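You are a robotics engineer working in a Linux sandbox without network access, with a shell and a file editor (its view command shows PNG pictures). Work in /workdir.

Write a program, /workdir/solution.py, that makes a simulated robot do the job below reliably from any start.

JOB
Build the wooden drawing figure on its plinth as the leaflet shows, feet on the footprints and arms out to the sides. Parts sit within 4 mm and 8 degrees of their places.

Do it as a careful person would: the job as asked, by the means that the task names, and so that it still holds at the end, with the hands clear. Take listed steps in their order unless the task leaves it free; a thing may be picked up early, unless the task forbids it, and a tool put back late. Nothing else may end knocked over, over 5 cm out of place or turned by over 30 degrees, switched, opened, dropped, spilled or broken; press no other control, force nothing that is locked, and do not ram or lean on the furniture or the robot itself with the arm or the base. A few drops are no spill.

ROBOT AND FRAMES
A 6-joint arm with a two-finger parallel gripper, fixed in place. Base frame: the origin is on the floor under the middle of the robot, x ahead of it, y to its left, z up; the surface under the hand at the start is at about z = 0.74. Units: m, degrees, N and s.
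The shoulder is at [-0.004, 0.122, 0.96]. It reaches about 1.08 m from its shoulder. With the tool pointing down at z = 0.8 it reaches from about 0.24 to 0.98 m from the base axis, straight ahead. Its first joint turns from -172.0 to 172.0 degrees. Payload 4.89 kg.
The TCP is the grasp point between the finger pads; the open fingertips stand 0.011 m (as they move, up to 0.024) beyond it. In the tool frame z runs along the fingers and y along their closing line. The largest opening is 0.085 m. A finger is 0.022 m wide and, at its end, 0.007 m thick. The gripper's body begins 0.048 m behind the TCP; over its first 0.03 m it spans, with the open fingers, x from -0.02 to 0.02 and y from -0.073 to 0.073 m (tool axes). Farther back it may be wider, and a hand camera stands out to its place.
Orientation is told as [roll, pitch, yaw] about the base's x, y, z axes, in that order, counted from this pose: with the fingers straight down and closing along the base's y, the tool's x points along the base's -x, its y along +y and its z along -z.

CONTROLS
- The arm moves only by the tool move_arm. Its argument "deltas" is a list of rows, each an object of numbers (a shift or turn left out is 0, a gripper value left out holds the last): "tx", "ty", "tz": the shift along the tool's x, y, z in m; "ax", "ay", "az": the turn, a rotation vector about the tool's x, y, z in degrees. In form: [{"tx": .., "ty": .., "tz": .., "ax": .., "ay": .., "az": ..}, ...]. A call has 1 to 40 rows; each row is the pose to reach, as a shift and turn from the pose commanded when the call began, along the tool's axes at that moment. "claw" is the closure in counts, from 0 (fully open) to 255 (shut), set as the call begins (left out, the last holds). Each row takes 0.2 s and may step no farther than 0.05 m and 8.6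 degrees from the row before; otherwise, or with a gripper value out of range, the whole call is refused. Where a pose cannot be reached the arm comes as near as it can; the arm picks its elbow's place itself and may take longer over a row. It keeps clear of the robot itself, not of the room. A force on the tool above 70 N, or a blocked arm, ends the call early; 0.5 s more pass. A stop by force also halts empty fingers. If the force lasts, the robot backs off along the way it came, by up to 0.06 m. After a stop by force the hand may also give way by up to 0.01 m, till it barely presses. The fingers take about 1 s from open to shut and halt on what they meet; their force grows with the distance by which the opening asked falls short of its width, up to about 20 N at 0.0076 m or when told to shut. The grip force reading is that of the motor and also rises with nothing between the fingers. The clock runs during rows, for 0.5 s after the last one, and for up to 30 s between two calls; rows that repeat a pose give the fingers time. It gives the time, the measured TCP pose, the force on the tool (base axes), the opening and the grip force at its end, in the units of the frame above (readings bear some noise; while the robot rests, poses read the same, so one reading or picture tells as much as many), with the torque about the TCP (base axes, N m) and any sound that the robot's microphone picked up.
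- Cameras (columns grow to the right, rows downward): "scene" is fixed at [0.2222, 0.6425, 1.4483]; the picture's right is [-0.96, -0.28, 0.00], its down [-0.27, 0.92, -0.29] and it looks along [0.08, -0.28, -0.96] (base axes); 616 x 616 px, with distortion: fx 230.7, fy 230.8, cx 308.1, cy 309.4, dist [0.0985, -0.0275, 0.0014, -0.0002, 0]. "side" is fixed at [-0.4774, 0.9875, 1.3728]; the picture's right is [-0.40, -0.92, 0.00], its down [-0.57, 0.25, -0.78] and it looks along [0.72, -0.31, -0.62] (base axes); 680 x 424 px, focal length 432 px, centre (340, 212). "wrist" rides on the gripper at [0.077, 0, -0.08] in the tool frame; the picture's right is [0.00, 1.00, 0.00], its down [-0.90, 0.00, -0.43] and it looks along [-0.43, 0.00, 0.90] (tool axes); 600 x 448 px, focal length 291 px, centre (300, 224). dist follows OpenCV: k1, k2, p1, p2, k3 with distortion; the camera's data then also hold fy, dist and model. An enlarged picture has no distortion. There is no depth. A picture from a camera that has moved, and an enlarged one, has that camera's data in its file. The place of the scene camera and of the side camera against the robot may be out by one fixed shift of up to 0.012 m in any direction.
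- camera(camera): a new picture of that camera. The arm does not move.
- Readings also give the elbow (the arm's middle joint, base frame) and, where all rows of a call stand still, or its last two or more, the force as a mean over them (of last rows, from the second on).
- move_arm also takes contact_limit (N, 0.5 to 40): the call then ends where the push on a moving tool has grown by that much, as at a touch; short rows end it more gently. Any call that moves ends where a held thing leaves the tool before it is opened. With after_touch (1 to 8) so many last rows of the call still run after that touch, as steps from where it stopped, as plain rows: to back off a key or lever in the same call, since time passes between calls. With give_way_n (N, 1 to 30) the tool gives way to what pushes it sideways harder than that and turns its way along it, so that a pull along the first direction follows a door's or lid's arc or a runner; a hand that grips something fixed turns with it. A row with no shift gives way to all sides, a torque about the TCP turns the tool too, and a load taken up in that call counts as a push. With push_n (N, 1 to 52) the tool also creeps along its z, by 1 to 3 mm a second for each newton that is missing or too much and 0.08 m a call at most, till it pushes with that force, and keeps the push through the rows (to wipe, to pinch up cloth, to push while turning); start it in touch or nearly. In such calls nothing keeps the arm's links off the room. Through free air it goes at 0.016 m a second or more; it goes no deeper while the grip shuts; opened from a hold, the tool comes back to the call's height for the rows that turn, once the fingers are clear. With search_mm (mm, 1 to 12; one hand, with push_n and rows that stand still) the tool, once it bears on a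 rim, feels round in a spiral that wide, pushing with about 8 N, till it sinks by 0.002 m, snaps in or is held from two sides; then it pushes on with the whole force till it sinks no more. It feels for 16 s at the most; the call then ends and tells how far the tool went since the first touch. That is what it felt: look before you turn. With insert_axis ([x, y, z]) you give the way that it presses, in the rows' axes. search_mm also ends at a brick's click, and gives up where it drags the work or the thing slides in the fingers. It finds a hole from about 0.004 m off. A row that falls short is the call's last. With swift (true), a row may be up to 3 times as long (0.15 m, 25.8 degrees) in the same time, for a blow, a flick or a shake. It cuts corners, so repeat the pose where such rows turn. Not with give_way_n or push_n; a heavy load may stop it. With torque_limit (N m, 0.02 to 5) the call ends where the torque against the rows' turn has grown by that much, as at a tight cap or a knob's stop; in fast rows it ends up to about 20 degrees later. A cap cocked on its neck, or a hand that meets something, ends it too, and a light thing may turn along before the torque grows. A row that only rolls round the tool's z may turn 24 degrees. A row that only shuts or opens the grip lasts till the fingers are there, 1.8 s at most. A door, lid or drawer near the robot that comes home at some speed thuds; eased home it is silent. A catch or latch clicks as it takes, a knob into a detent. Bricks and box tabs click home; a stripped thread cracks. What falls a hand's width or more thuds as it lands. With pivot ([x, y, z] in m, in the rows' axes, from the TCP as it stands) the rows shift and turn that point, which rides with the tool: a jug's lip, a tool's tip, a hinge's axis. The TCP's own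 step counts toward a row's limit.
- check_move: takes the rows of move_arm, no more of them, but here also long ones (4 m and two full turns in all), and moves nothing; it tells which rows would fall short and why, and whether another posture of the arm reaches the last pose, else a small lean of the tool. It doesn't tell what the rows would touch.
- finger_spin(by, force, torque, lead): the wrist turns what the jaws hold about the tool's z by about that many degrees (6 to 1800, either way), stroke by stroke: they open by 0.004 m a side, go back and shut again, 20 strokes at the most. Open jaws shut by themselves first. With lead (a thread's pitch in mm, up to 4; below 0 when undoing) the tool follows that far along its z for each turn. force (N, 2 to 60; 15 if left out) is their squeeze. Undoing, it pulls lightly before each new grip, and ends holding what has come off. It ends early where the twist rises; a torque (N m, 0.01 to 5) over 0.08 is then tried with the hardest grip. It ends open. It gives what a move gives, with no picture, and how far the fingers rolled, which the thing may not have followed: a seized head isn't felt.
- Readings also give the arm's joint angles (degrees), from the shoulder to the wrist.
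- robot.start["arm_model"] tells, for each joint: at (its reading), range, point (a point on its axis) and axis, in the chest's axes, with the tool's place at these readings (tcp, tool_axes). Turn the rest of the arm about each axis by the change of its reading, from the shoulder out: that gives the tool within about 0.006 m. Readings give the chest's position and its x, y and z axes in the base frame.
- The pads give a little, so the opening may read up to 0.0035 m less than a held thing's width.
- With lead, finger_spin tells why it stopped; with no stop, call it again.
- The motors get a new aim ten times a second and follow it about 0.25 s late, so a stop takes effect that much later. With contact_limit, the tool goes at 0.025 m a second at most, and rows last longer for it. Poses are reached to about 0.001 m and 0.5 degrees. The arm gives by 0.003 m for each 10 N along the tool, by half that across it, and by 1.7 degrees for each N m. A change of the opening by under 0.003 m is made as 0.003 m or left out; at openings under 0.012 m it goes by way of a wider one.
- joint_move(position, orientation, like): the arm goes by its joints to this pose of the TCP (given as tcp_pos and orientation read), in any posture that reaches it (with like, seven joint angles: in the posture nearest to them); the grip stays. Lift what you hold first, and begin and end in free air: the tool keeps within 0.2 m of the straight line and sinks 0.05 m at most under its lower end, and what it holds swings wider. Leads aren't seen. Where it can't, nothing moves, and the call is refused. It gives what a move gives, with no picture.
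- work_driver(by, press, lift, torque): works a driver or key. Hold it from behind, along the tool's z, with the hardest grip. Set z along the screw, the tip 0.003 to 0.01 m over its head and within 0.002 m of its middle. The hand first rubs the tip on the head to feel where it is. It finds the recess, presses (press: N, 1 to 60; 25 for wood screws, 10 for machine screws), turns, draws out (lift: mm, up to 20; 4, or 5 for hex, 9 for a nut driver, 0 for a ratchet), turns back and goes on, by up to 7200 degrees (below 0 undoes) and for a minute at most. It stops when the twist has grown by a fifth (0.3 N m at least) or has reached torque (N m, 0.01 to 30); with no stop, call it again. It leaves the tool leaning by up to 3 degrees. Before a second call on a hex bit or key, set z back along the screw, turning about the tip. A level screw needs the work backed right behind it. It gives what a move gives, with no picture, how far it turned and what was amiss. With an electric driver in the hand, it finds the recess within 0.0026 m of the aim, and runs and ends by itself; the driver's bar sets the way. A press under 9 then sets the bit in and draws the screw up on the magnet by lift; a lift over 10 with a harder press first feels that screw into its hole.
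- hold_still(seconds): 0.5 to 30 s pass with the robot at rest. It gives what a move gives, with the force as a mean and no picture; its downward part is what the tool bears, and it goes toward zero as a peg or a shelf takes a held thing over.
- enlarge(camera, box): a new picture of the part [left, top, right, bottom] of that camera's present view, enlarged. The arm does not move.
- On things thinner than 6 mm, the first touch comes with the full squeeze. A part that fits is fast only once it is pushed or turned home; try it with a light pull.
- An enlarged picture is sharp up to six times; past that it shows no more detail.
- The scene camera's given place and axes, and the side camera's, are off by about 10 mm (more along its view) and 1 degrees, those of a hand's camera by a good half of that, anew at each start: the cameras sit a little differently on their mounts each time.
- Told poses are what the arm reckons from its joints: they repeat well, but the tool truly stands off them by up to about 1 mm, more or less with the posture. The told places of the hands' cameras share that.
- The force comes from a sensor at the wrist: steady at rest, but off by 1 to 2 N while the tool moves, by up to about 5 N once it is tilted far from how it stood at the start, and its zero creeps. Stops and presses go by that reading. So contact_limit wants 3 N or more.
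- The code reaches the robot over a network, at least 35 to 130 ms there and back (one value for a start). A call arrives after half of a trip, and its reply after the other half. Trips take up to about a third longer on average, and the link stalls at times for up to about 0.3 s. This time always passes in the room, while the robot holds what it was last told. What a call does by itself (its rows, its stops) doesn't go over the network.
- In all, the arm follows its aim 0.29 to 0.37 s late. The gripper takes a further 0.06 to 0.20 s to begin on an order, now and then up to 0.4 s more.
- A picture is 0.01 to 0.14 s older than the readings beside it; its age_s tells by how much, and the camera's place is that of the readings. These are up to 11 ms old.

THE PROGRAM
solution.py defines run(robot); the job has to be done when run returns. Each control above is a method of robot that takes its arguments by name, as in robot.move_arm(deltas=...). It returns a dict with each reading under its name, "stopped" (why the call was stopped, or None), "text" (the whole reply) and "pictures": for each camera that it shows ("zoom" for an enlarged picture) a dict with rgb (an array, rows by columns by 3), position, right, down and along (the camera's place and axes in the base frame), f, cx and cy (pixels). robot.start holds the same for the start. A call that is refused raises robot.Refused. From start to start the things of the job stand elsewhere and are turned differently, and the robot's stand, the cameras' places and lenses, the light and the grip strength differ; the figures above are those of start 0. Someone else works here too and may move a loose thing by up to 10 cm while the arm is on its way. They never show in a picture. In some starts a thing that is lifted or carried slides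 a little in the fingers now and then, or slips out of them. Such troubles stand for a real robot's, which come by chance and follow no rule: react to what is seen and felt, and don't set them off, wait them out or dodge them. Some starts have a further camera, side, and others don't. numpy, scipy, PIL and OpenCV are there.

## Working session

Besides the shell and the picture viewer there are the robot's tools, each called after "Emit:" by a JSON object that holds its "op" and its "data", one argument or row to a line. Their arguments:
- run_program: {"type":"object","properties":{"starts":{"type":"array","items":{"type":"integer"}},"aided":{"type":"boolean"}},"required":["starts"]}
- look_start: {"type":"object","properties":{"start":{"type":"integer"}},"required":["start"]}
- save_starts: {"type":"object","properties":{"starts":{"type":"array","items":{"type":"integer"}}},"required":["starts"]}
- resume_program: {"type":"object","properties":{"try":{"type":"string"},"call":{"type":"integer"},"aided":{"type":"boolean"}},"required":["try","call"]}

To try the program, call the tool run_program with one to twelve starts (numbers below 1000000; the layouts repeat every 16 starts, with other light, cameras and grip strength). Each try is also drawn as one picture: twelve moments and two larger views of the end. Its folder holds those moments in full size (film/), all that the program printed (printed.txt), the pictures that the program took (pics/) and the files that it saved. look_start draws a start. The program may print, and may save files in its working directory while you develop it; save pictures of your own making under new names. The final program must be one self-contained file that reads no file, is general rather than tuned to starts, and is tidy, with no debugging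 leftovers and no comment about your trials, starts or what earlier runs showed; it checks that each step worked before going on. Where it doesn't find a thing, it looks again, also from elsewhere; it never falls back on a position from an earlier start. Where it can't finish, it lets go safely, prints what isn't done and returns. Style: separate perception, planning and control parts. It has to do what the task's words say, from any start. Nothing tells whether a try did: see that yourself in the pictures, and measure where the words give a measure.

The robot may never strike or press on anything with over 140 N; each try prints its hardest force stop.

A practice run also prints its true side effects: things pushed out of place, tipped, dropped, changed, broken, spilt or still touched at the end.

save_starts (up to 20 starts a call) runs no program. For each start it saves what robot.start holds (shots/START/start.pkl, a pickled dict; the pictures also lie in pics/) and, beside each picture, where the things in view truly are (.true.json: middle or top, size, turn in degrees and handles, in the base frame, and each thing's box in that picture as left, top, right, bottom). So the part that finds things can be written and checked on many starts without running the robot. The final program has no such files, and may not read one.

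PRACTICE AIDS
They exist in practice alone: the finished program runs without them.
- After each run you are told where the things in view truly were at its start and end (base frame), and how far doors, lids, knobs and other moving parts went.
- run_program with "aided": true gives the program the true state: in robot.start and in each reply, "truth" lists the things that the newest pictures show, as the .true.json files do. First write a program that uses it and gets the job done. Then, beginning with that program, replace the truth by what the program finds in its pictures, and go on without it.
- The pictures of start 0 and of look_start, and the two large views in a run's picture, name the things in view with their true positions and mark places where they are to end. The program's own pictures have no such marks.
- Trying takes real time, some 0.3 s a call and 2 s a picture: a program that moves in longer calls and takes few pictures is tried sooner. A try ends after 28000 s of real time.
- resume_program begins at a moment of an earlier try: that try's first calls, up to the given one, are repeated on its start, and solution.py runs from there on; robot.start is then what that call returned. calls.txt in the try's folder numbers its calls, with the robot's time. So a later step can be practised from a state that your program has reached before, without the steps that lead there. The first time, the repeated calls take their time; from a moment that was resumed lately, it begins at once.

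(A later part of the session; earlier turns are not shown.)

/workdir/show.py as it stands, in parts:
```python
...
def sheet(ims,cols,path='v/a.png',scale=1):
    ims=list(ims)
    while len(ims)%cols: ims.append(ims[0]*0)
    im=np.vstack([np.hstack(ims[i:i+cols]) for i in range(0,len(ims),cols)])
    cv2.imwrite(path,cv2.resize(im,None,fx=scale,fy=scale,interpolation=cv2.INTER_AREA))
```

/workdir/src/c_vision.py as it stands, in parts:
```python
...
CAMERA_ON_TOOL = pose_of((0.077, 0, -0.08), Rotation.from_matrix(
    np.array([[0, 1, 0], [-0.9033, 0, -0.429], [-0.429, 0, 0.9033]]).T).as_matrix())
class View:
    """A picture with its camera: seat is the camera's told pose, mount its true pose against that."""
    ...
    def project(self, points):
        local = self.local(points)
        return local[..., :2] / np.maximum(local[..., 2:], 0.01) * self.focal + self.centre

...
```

```bash
cd /workdir; cat exp_common.py exp2.py exp3.py show.py
```

```text
import pickle
np.set_printoptions(precision=2, suppress=True, linewidth=170)
LOG=[]
class Arm0:
    def __init__(s, robot):
        s.robot=robot; s.reply=robot.start; s.kin=Kinematics(robot.start); s.mount=np.eye(4); s.lens=robot.start['pictures']['wrist']; s.n=0
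    @property
    def pose(s):
        return pose_of(s.reply['tcp_pos'],Rotation.from_euler('xyz',s.reply['orientation'],degrees=True).as_matrix()@TOOL_DOWN)
    def rows(s,goal,step=.04,ang=8):
        d=inverse(s.pose)@goal; t=d[:3,3]; r=turn_vector(d[:3,:3])/DEG
        n=int(max(1,np.ceil(np.linalg.norm(t)/step),np.ceil(np.linalg.norm(r)/ang)))
        return [dict(zip(['tx','ty','tz','ax','ay','az'],map(float,np.r_[t,r]*(i+1)/n))) for i in range(n)]
    def go(s,goal,step=.04,hold=2,**kw):
        a,b=s.kin.solve(s.pose),s.kin.solve(goal)
        if b is None: raise Trouble('unreachable')
        if a is not None and abs(a[0][5]-b[0][5]-(a[0][0]-b[0][0]))>170*DEG:
            dy=-(b[0][5]-a[0][5])+(b[0][0]-a[0][0])
            s.go(pose_of(s.pose[:3,3],turn(Z*dy/2)@s.pose[:3,:3]),hold=0)
        rows=s.rows(goal,step); rows+=[rows[-1]]*hold
        s.reply=s.robot.move_arm(deltas=rows,**kw); s.n+=1
        return s.reply
    def travel(s,goal,z,**kw):
        p=s.pose
        if p[2,3]<z-.003: s.go(shifted(p,Z*(z-p[2,3])),hold=0)
        if goal[2,3]<z-.003: s.go(shifted(goal,Z*(z-goal[2,3])),hold=0)
        return s.go(goal,**kw)
    def claw(s,c,n=5):
        s.reply=s.robot.move_arm(deltas=[{}]*n,claw=int(c)); return s.reply
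    def look(s,points,name,margin=1.25):
        v=View(s.lens,s.pose@CAMERA_ON_TOOL,s.mount); u=v.project(points); lo,hi=u.min(0),u.max(0); c=(lo+hi)/2+.5
        h=np.clip(np.max((hi-lo)/v.size)*margin,1/6,1)*v.size/2; c=np.clip(c,h,v.size-h)
        q=s.robot.enlarge(camera='wrist',box=[float(x) for x in np.r_[c-h,c+h]])['pictures']['zoom']
        LOG.append((name,q,s.pose,s.mount,s.reply['opening']))
        return View(q,s.pose@CAMERA_ON_TOOL,s.mount)
    def say(s,tag):
        r=s.reply; extra=[l for l in r['text'].split('\n') if not l.startswith(('time','tcp_pos','orient','contact_f','ft_t','opening','grasp_f','joint','elbow','chest','mean f','stops so'))]
        print(tag,np.array(r['tcp_pos'])*1000,r['orientation'],'F',r.get('mean force',r['contact_force']),'T',r['ft_torque'],'w',r['opening'],r['grasp_force'],extra)
def viewpoint(target,dist,az,tilt=0):
    R=turn(Z*az)@turn(Y*-tilt)@TOOL_DOWN; cam=pose_of((0,0,0),R)@CAMERA_ON_TOOL
    return pose_of(np.array(target)-dist*cam[:3,2]-cam[:3,3],R)
def truth_pose(t):
    off={'wooden foot':(0,.01,0),'wooden upper arm':(-.025,0,0)}.get(t['name'],0)
    return pose_of(t['centre'][:2]+[t['foot_top_z'][0]],turn(Z*t['yaw']*DEG))@pose_of(off)
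def calib(a,P):
    az=np.arctan2(P[1,3],P[0,3])-12*DEG; vs=[]; c=P[:3,3]+Z*.02
    for d,t,y in [(.24,0,-150),(.36,0,-90),(.24,0,0),(.24,25,0),(.24,0,90),(.36,0,150)]:
        a.go(viewpoint(c,d,az+y*DEG,t*DEG)); vs.append(a.look(apply(P,PLINTH.points),'cal',1.15))
    a.mount,P,sup=calibrate(vs,P)
    print('mount',a.mount[:3,3]*1000,turn_vector(a.mount[:3,:3])*1000,P[:3,3]*1000,yaw_of(P)/DEG,sup)
    return P
def show(P): return f'{P[:3,3]*1000} rv {turn_vector(P[:3,:3])/DEG}'
def fresh(robot):
    T={}
    for t in robot.camera(camera='scene')['truth']: T.setdefault(t['name'].replace('wooden ',''),[]).append(truth_pose(t))
    return T
GR={'foot':((0,-.01,.0245),70),'shin':((0,0,.052),140),'thigh':((0,0,.055),125),'pelvis':((0,0,.0265),100),'chest':((0,0,.05),100),'head':((0,0,.033),110),'upper arm':((.025,0,.0255),140),'forearm':((0,0,.0715),160)}
def run(robot):
    a=Arm0(robot); T=fresh(robot)
    try:
        P=calib(a,T['figure plinth'][0]); dz=P[2,3]-.74
        steps=[(FOOT,0,-1,0,0),(FOOT,1,-1,1,0),(SHIN,0,0,0,0),(SHIN,1,1,0,0),(THIGH,0,2,0,0),(THIGH,1,3,0,0),(PELVIS,0,4,0,0),(CHEST,0,6,0,0),(HEAD,0,7,0,0),(UPPER_ARM,0,7,1,180),(UPPER_ARM,1,7,2,0),(FOREARM,0,9,0,0),(FOREARM,1,10,0,0)]
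        built={-1:(PLINTH,P)}; top=.9
        for n,(sh,k,par,pg,yaw) in enumerate(steps):
            print('=====',n,sh.name)
            def target():
                ps,pp=built[par]
                if sh is PELVIS:
                    u,v=[apply(built[i][1],THIGH.pegs[0]) for i in (4,5)]; d=v-u
                    print('  peg distance',np.linalg.norm(d)*1000)
                    return pose_of((u+v)/2,turn(Z*np.arctan2(d[1],d[0])))
                Q=pose_of(apply(pp,ps.pegs[pg]),turn(Z*(yaw_of(P)+yaw*DEG)))
                if n>=9: Q[:3,:3]=swing(Z,pp[:3,2])@Q[:3,:3]
                return Q
            Q=target()
            side=np.sign((inverse(P)@Q)[0,3]) if abs((inverse(P)@Q)[0,3])>.005 else -1
            G=pose_of(GR[sh.name][0],TOOL_DOWN)
            if ((Q@G)[:3,0]@P[:3,0])*side<0: G=G@pose_of(rotation=turn(Z*np.pi))
            if a.kin.solve(Q@G) is None: G=G@pose_of(rotation=turn(Z*np.pi))
            while True:
                F=fresh(robot).get(sh.name); F=F[k] if F and len(F)==len(T[sh.name]) else T[sh.name][k]
                if sh.symmetry==0: F=pose_of(F[:3,3],turn(Z*yaw_of(Q)))
                if sh.symmetry==2 and a.kin.solve(F@G) is None: F=F@pose_of(rotation=turn(Z*np.pi))
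                F=shifted(F,Z*dz)
                a.travel(shifted(F@G,Z*.05),top,claw=GR[sh.name][1])
                v=a.look(apply(F,sh.points),f'pre{n}')
                f=fit_shape([v],sh,F,[.01,.01,.0001,1e-4,1e-4,.2 if sh.symmetry else 1e-4]); print('  pre',(f.pose-F)[:3,3]*1000,f.support)
                if f.support>.4: break
            F=f.pose; LOG[-1]+=(F,)
            a.go(shifted(F@G,Z*.01)); a.go(F@G,step=.02)
            H=inverse(a.pose)@F
            a.claw(255,6); print('  w',a.reply['opening'],a.reply['grasp_force'])
            a.go(shifted(a.pose,Z*.02),step=.005); print('  lift F',a.reply['mean force'])
            a.go(shifted(a.pose,Z*.09),step=.02)
            def inhand(H,tag):
                v=a.look(apply(a.pose@H,sh.points),tag)
                f=fit_shape([v],sh,a.pose@H,[.002,.002,.002,.03,.05,.05 if sh.symmetry else 1e-4],frame=a.pose,reach=.002)
                H2=inverse(a.pose)@f.pose; print('  '+tag,(H2-H)[:3,3]*1000,turn_vector(H2[:3,:3]@H[:3,:3].T)/DEG,round(f.support,2),a.reply['opening']); LOG[-1]+=(H,); return H2
            H0=H.copy(); inhand(H,f'hand{n}')
            H[1,3]-=apply(H,G[:3,3])[1]
            top=max(top,(Q@G)[2,3]+.05)
            hov=shifted(Q@inverse(H),Z*.035)
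            a.travel(hov,top); H=inhand(H,f'hover{n}')
            for i in ([4,5] if sh is PELVIS else [par]):
                ps,pp=built[i]
                v=a.look(apply(pp,ps.points if ps is not PLINTH else np.concatenate(ps.pieces[1:])),f'target{n}')
                sp=[.002,.002,.0002,1e-4,1e-4,.05 if ps.symmetry else 1e-4]
                if n>=9: sp[2:5]=[.001,.05,.05]
                f=fit_shape([v],ps,pp,sp,reach=.002,screens=lambda v:[apply(a.pose@H,p) for p in sh.pieces])
                print('  target',show(inverse(pp)@f.pose),round(f.support,2),f.count); built[i]=(ps,f.pose); LOG[-1]+=(f.pose,)
            Q=target()
            def rep(tag):
                r=a.reply; print('  '+tag,(inverse(Q)@a.pose@H)[:3,3]*1000,'F',Q[:3,:3].T@r.get('mean force',r['contact_force']),bool(r['stopped']),[l for l in r['text'].split('\n') if 'sound' in l or 'hear' in l or 'click' in l])
            for k in range(2): a.go(Q@pose_of((0,0,.013))@inverse(H))
            rep('above')
            for k in range(10):
                a.go(shifted(a.pose,-Q[:3,2]*(.002 if k<6 else .001)),step=.001); 
                if k>0: rep('down')
                if a.reply['mean force'][2]>2.5: break
            now=a.pose@H
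            a.claw(GR[sh.name][1]); rep('open')
            a.go(shifted(a.pose,Z*.06),step=.01)
            v=a.look(apply(Q,sh.points),f'placed{n}')
            sp=[.002,.002,.0002,1e-4,1e-4,.1 if sh.symmetry else 1e-4]
            if n>=7: sp[2:5]=[.001,.05,.05]
            f=fit_shape([v],sh,Q,sp,reach=.003); print('  placed',show(inverse(Q)@f.pose),round(f.support,2),'in plinth',show(inverse(P)@f.pose))
            built[n]=(sh,f.pose); LOG[-1]+=(f.pose,)
            top=max(top,apply(f.pose,sh.points)[:,2].max()+.09)
        a.travel(pose_of((.45,.4,1.1),turn(Z*.8)@TOOL_DOWN),top)
        r=robot.camera(camera='side')
        for t in r['truth']: print(t['name'],apply(inverse(P),t['centre'])*1000,t['yaw'],t['tilt'])
        v=View(r['pictures']['side'],pose_of(r['pictures']['side']['position'],np.array([r['pictures']['side'][k] for k in ('right','down','along')]).T))
        u=v.project(P[:3,3]+Z*.18)
        q=robot.enlarge(camera='side',box=[u[0]-130,u[1]-81,u[0]+130,u[1]+81])['pictures']['zoom']; cv2.imwrite('final.png',q['rgb'][:,:,::-1])
    finally:
        pickle.dump(LOG,open('log.pkl','wb'))
GR={'foot':((0,-.01,.0245),70),'shin':((0,0,.052),140),'thigh':((0,0,.055),125),'pelvis':((0,0,.0265),100),'chest':((0,0,.05),100),'head':((0,0,.033),110),'upper arm':((.025,0,.0255),140),'forearm':((0,0,.0715),160)}
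def run(robot):
    robot.start.setdefault('arm_model',{'at': [34.03, 2.38, 0.0, 105.6, 108.01, 90.01, 34.04], 'range': [[-170.0, 170.0], [-95.0, 112.0], [0.0, 0.0], [2.0, 164.0], [-66.0, 273.0], [-170.0, 170.0], [-175.0, 175.0]], 'point': [[0.06, 0.0, 0.0], [-0.0172, 0.1144, 0.0], [-0.0172, 0.1144, 0.0], [0.0707, 0.0157, 0.4246], [0.3797, 0.2243, 0.3036], [0.3087, 0.3296, 0.3036], [0.3916, 0.3856, 0.2037]], 'axis': [[0.0, 0.0, 1.0], [-0.5596, 0.8288, 0.0], [0.0, 0.0, 0.0], [-0.5596, 0.8288, 0.0], [0.5596, -0.8288, 0.0], [-0.8288, -0.5596, -0.0006], [0.0006, 0.0001, -1.0]], 'slides': [False, False, False, False, False, False, False], 'tcp': [0.3917, 0.3856, 0.0616], 'tool_axes': [[-1.0, 0.0002, -0.0006], [0.0002, 1.0, 0.0001], [0.0006, 0.0001, -1.0]]}); robot.start['pictures']=robot.camera(camera='wrist')['pictures']; print(robot.start.keys()); a=Arm0(robot); T=fresh(robot)
    try:
        a.mount=np.array([[0.9999999266228092, 8.332120156537967e-05, -0.0003739143665863793, -0.0013780289386674774], [-8.220384760515573e-05, 0.9999955346821864, 0.0029872827478567344, -0.004897888366957632], [0.00037416160092786137, -0.0029872517914587104, 0.9999954681546467, 0.002900742730678867], [0.0, 0.0, 0.0, 1.0]]); P=np.array([[0.7070509830361009, 0.7071625749322158, -1.7093137776305182e-06, 0.2019935978457914], [-0.7071625749342816, 0.7070509830340042, -1.7219011887849796e-06, 0.6397839667366942], [-9.092091652735544e-09, 2.4262346605816466e-06, 0.9999999999970567, 0.7404986328276598], [0.0, 0.0, 0.0, 1.0]]); dz=P[2,3]-.74
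        steps=[(FOOT,0,-1,0,0),(FOOT,1,-1,1,0),(SHIN,0,0,0,0),(SHIN,1,1,0,0),(THIGH,0,2,0,0),(THIGH,1,3,0,0),(PELVIS,0,4,0,0),(CHEST,0,6,0,0),(HEAD,0,7,0,0),(UPPER_ARM,0,7,1,180),(UPPER_ARM,1,7,2,0),(FOREARM,0,9,0,0),(FOREARM,1,10,0,0)]
        built={-1:(PLINTH,P),7:(CHEST,np.array([[0.7032295525013549, 0.7107213088834645, 0.018531529556925965, 0.20670928732855903], [-0.7105643563069911, 0.7034691804974553, -0.015146208643422204, 0.6469306020204291], [-0.02380109314245015, -0.002516582844595153, 0.9997135463601614, 0.9561147097373313], [0.0, 0.0, 0.0, 1.0]]))}; top=1.1
        for n,(sh,k,par,pg,yaw) in enumerate(steps):
            if n<9: continue
            print('=====',n,sh.name)
            def target():
                ps,pp=built[par]
                if sh is PELVIS:
                    u,v=[apply(built[i][1],THIGH.pegs[0]) for i in (4,5)]; d=v-u
                    print('  peg distance',np.linalg.norm(d)*1000)
                    return pose_of((u+v)/2,turn(Z*np.arctan2(d[1],d[0])))
                Q=pose_of(apply(pp,ps.pegs[pg]),turn(Z*(yaw_of(P)+yaw*DEG)))
                if n>=9: Q[:3,:3]=swing(Z,pp[:3,2])@Q[:3,:3]
                return Q
            Q=target()
            side=np.sign((inverse(P)@Q)[0,3]) if abs((inverse(P)@Q)[0,3])>.005 else -1
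            G=pose_of(GR[sh.name][0],TOOL_DOWN)
            if ((Q@G)[:3,0]@P[:3,0])*side<0: G=G@pose_of(rotation=turn(Z*np.pi))
            if a.kin.solve(Q@G) is None: G=G@pose_of(rotation=turn(Z*np.pi))
            while True:
                F=fresh(robot).get(sh.name); F=F[k] if F and len(F)==len(T[sh.name]) else T[sh.name][k]
                if sh.symmetry==0: F=pose_of(F[:3,3],turn(Z*yaw_of(Q)))
                if sh.symmetry==2 and a.kin.solve(F@G) is None: F=F@pose_of(rotation=turn(Z*np.pi))
                F=shifted(F,Z*dz)
                a.travel(shifted(F@G,Z*.05),top,claw=GR[sh.name][1])
                v=a.look(apply(F,sh.points),f'pre{n}')
                f=fit_shape([v],sh,F,[.01,.01,.0001,1e-4,1e-4,.2 if sh.symmetry else 1e-4]); print('  pre',(f.pose-F)[:3,3]*1000,f.support)
                if f.support>.4: break
            F=f.pose; LOG[-1]+=(F,)
            a.go(shifted(F@G,Z*.01)); a.go(F@G,step=.02)
            H=inverse(a.pose)@F
            a.claw(255,6); print('  w',a.reply['opening'],a.reply['grasp_force'])
            a.go(shifted(a.pose,Z*.02),step=.005); print('  lift F',a.reply['mean force'])
            a.go(shifted(a.pose,Z*.09),step=.02)
            def inhand(H,tag):
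                v=a.look(apply(a.pose@H,sh.points),tag)
                f=fit_shape([v],sh,a.pose@H,[.002,.002,.002,.03,.05,.05 if sh.symmetry else 1e-4],frame=a.pose,reach=.002)
                H2=inverse(a.pose)@f.pose; print('  '+tag,(H2-H)[:3,3]*1000,turn_vector(H2[:3,:3]@H[:3,:3].T)/DEG,round(f.support,2),a.reply['opening']); LOG[-1]+=(H,); return H2
            H0=H.copy(); inhand(H,f'hand{n}')
            H[1,3]-=apply(H,G[:3,3])[1]
            top=max(top,(Q@G)[2,3]+.04)
            hov=shifted(Q@inverse(H),Z*.035)
            a.travel(hov,top); H=inhand(H,f'hover{n}')
            for i in ([4,5] if sh is PELVIS else [par]):
                ps,pp=built[i]
                v=a.look(apply(pp,ps.points if ps is not PLINTH else np.concatenate(ps.pieces[1:])),f'target{n}')
                sp=[.002,.002,.0002,1e-4,1e-4,.05 if ps.symmetry else 1e-4]
                if n>=9: sp[2:5]=[.001,.05,.05]
                f=fit_shape([v],ps,pp,sp,reach=.002,screens=lambda v:[apply(a.pose@H,p) for p in sh.pieces])
                print('  target',show(inverse(pp)@f.pose),round(f.support,2),f.count); built[i]=(ps,f.pose); LOG[-1]+=(f.pose,)
            Q=target()
            def rep(tag):
                r=a.reply; print('  '+tag,(inverse(Q)@a.pose@H)[:3,3]*1000,'F',Q[:3,:3].T@r.get('mean force',r['contact_force']),bool(r['stopped']),[l for l in r['text'].split('\n') if 'sound' in l or 'hear' in l or 'click' in l])
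            for k in range(2): a.go(Q@pose_of((0,0,.013))@inverse(H))
            rep('above')
            for k in range(10):
                a.go(shifted(a.pose,-Q[:3,2]*(.002 if k<6 else .001)),step=.001); 
                if k>0: rep('down')
                if a.reply['mean force'][2]>2.0 and k>4: break
            now=a.pose@H
            a.claw(GR[sh.name][1]); rep('open')
            a.go(shifted(a.pose,Z*.06),step=.01)
            v=a.look(apply(Q,sh.points),f'placed{n}')
            sp=[.002,.002,.0002,1e-4,1e-4,.1 if sh.symmetry else 1e-4]
            if n>=7: sp[2:5]=[.001,.05,.05]
            f=fit_shape([v],sh,Q,sp,reach=.003); print('  placed',show(inverse(Q)@f.pose),round(f.support,2),'in plinth',show(inverse(P)@f.pose))
            built[n]=(sh,f.pose); LOG[-1]+=(f.pose,)
            top=max(top,apply(f.pose,sh.points)[:,2].max()+.06)
            for t in robot.camera(camera='side')['truth']:
                if t['centre'][2]>.92: print('  T',t['name'],apply(inverse(P),t['centre'])*1000,t['yaw'],t['tilt'])
        a.travel(pose_of((.45,.4,1.1),turn(Z*.8)@TOOL_DOWN),top)
        r=robot.camera(camera='side')
        for t in r['truth']: print(t['name'],apply(inverse(P),t['centre'])*1000,t['yaw'],t['tilt'])
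        v=View(r['pictures']['side'],pose_of(r['pictures']['side']['position'],np.array([r['pictures']['side'][k] for k in ('right','down','along')]).T))
        u=v.project(P[:3,3]+Z*.18)
        q=robot.enlarge(camera='side',box=[u[0]-130,u[1]-81,u[0]+130,u[1]+81])['pictures']['zoom']; cv2.imwrite('final.png',q['rgb'][:,:,::-1])
    finally:
        pickle.dump(LOG,open('log.pkl','wb'))
from solution import *
def overlay(v,sh,pose,screens=(),reach=.001):
    im=v.rgb[:,:,::-1].copy()
    pts,sl,off,seen=measure_outline(v,sh,pose,reach,screens)
    for u,o,s in zip(v.project(pts),off,seen):
        cv2.circle(im,tuple(np.round(u).astype(int).tolist()),1,(0,255,0) if s and abs(o)<.00035 else (255,0,0) if s else (0,0,255),-1)
    return im
def sheet(ims,cols,path='v/a.png',scale=1):
    ims=list(ims)
    while len(ims)%cols: ims.append(ims[0]*0)
    im=np.vstack([np.hstack(ims[i:i+cols]) for i in range(0,len(ims),cols)])
    cv2.imwrite(path,cv2.resize(im,None,fx=scale,fy=scale,interpolation=cv2.INTER_AREA))
```

View /workdir/runs/009_start7/film.png

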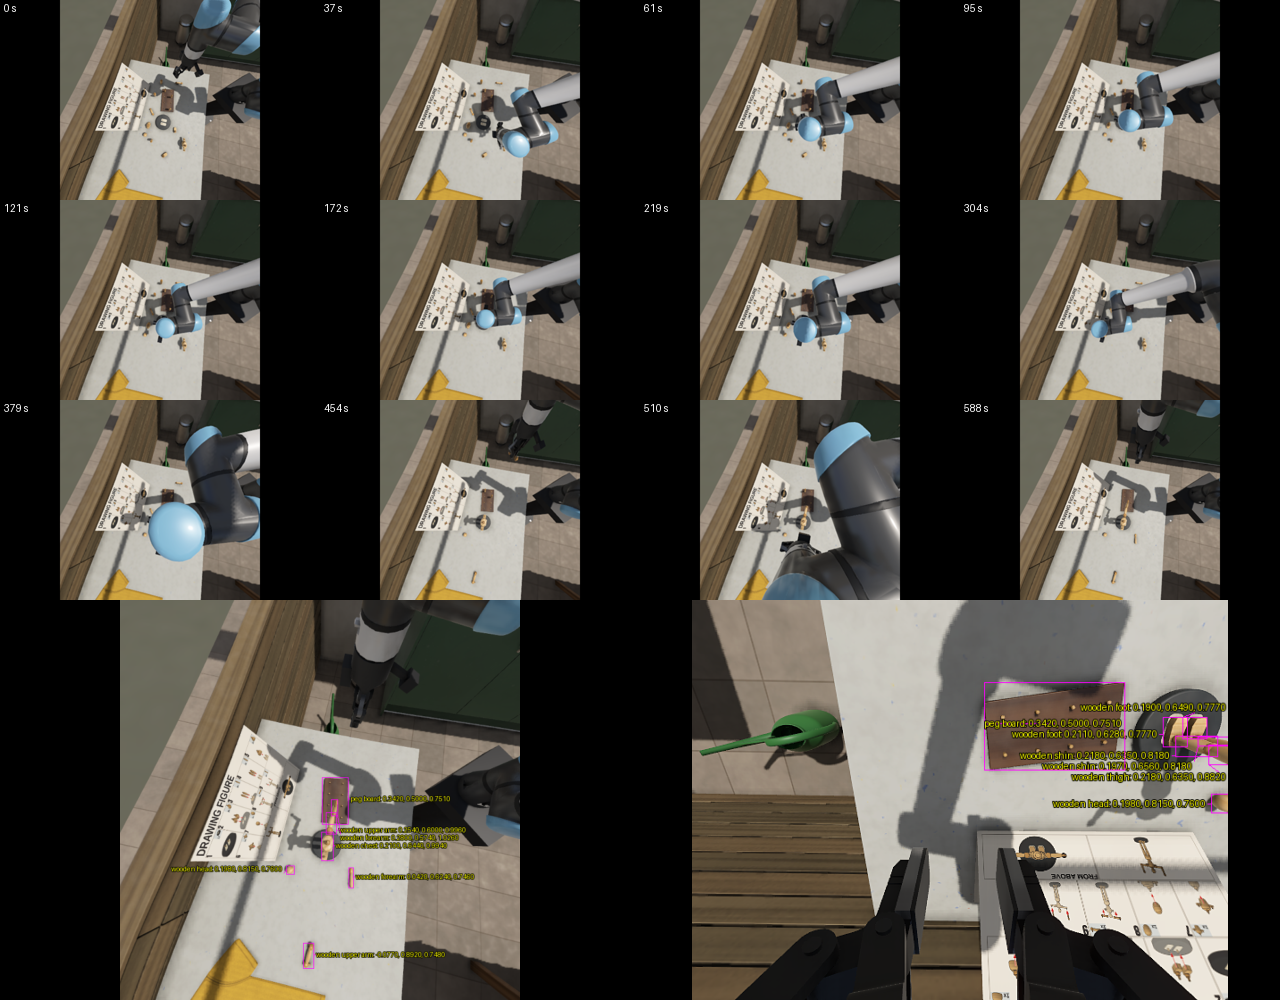

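```bash
cd /workdir; ls runs/009_start7 runs/009_start7/film; python -c "
from show import *
import pickle
L=pickle.load(open('runs/009_start7/log.pkl','rb'))
print([ (i,l[0]) for i,l in enumerate(L)])
ims=[l[1]['rgb'][:,:,::-1].copy() for l in L[:12]]
for im,l in zip(ims,L): cv2.putText(im,l[0],(10,30),0,1,(0,0,255),2)
sheet(ims,4,scale=.7)
"
```

```text
runs/009_start7:
calls.txt
film
film.png
final.png
log.pkl
pics
printed.txt
solution.py

runs/009_start7/film:
00_0s.png
01_37s.png
02_61s.png
03_95s.png
04_121s.png
05_172s.png
06_219s.png
07_304s.png
08_379s.png
09_454s.png
10_510s.png
11_588s.png
[(0, 'pre9'), (1, 'hand9'), (2, 'hover9'), (3, 'target9'), (4, 'placed9'), (5, 'pre10'), (6, 'hand10'), (7, 'hover10'), (8, 'target10'), (9, 'placed10'), (10, 'pre11'), (11, 'hand11'), (12, 'hover11'), (13, 'target11'), (14, 'placed11'), (15, 'pre12'), (16, 'hand12'), (17, 'hover12'), (18, 'target12'), (19, 'placed12')]
```

View /workdir/v/a.png

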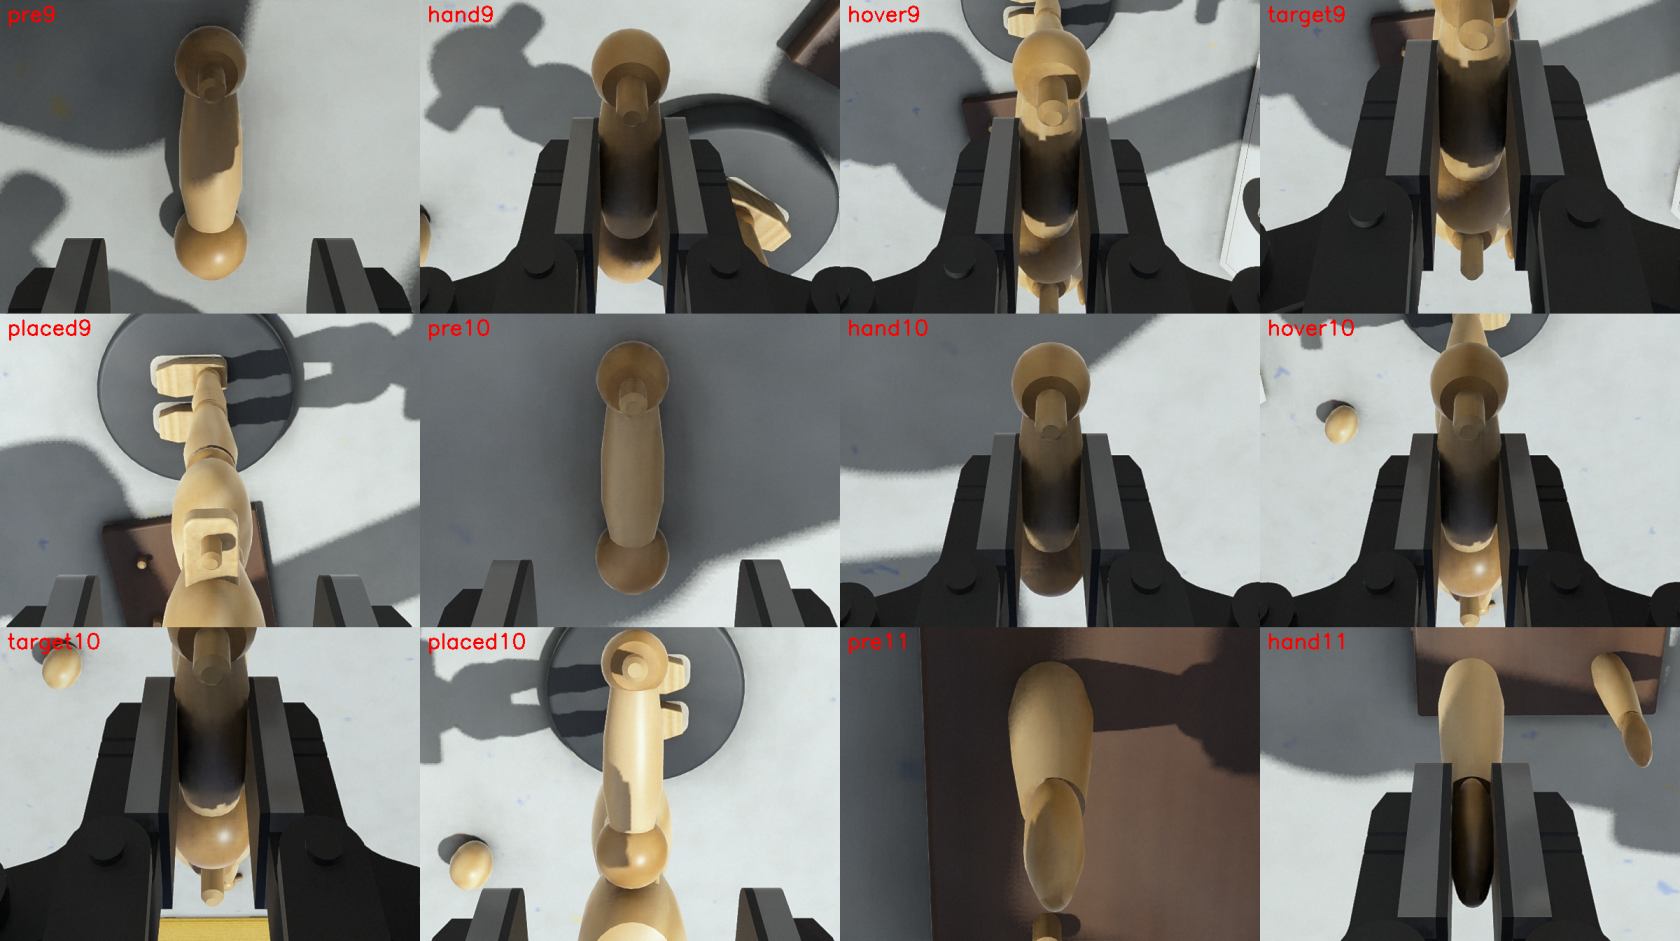

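View /workdir/runs/009_start7/final.png

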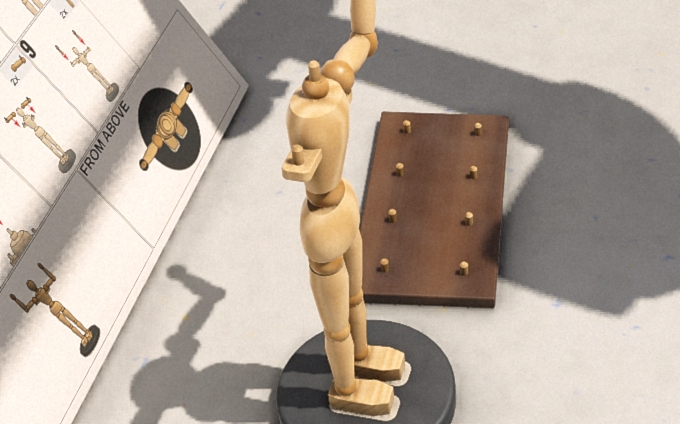

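```bash
cd /workdir
python -c "
from show import *
import pickle
ims=[]
for s in range(16):
    st=pickle.load(open(f'shots/{s}/start.pkl','rb'))
    im=st['pictures']['wrist']['rgb'][:,:,::-1].copy(); cv2.putText(im,str(s),(10,40),0,1.3,(0,0,255),3); ims.append(im)
sheet(ims,4,scale=.62)
"; head -3 runs/009_start7/calls.txt; grep -n "" runs/008_start7/calls.txt | sed -n 195,215p | cut -c1-150
```

```text
1 0.1 s camera
2 3.7 s move_arm
3 3.8 s enlarge
195:195 306.6 s move_arm
196:196 306.7 s enlarge
197:197 308.4 s move_arm
198:198 309.8 s move_arm
199:199 311.2 s move_arm
200:200 311.3 s enlarge
201:201 311.5 s enlarge
202:202 311.6 s enlarge
203:203 313.1 s move_arm
204:204 314.5 s move_arm
205:205 316.1 s move_arm
206:206 318.0 s move_arm
207:207 319.8 s move_arm
208:208 321.6 s move_arm
209:209 323.4 s move_arm
210:210 325.2 s move_arm
211:211 326.6 s move_arm
212:212 328.2 s move_arm
213:213 329.6 s move_arm
214:214 332.3 s move_arm
215:215 334.9 s move_arm
```

View /workdir/v/a.png

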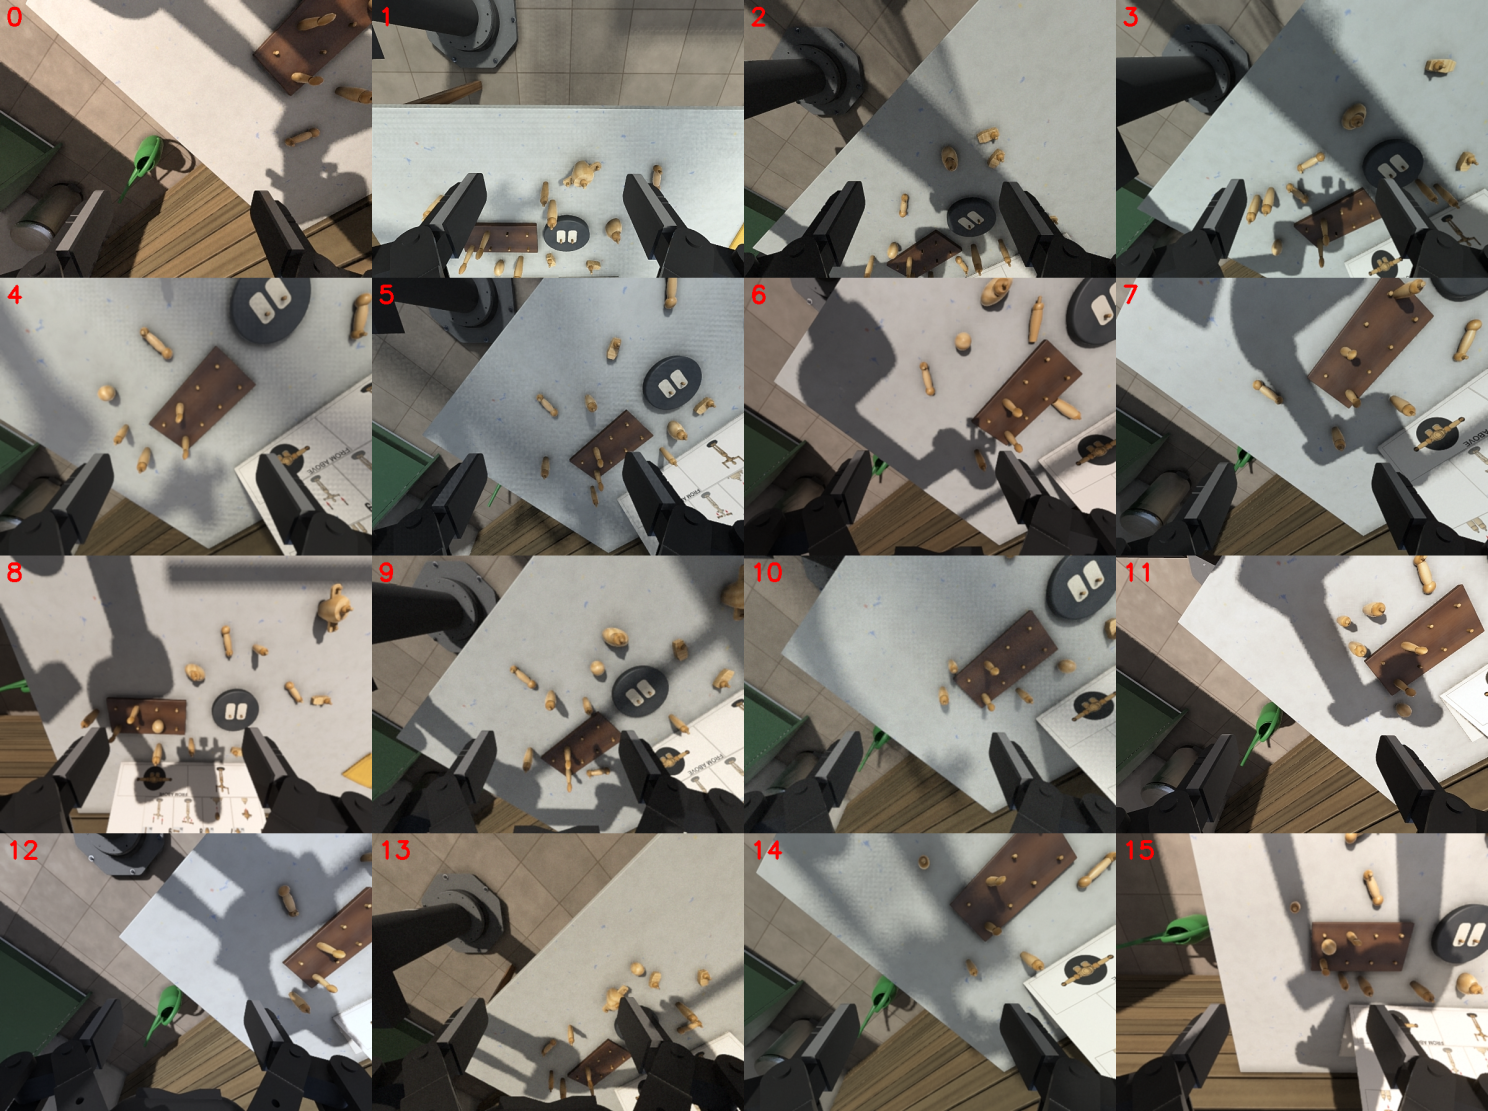

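```bash
cd /workdir; cat > t1.py <<'E'
from show import *
import pickle
L=pickle.load(open('runs/005_start7/log.pkl','rb'))
L=L[0] if isinstance(L,tuple) else L
print(type(L),len(L),[type(x) for x in L[6]],L[6][0])
def tip_depth(o): return 0.024-0.013*(max(o-0.015,0)/0.07)**2
def boxes(o):
    h=o/2;t=tip_depth(o)
    return [(.011,h,h+.0075,t-.038,t),(.0135,h+.006,h+.014,t-.045,t-.014),(.018,h+.004,h+.024,-.048,t-.034),(.02,0,h+.04 if h+.04<.073 else .073,-.078,-.048)]
ims=[]
L2=pickle.load(open('runs/009_start7/log.pkl','rb'))
for l in [L[6],L[9],L[12],L[15],L2[3],L2[11]]:
    pic=l[1]; o=l[4] if len(l)>4 and isinstance(l[4],float) else l[2]['opening'] if isinstance(l[2],dict) else l[-1]
    v=View(pic,CAMERA_ON_TOOL,L2[0][3]); im=v.rgb[:,:,::-1].copy(); im=(255*(im/255.)**.5).astype(np.uint8)
    for k,(x,y0,y1,z0,z1) in enumerate(boxes(o)):
        for s in (-1,1):
            P=np.array([(a,s*b,c) for a in (-x,x) for b in (y0,y1) for c in (z0,z1)])
            cv2.polylines(im,[cv2.convexHull(v.project(P).astype(np.int32))],True,[(0,255,0),(0,0,255),(255,0,0),(0,255,255)][k],1)
    cv2.putText(im,str(o),(10,30),0,1,(0,0,255),2); ims.append(im)
sheet(ims,3,scale=.9)
E
python t1.py
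```

```text
<class 'list'> 20 [<class 'str'>, <class 'dict'>, <class 'numpy.ndarray'>, <class 'numpy.ndarray'>, <class 'float'>] claw
```

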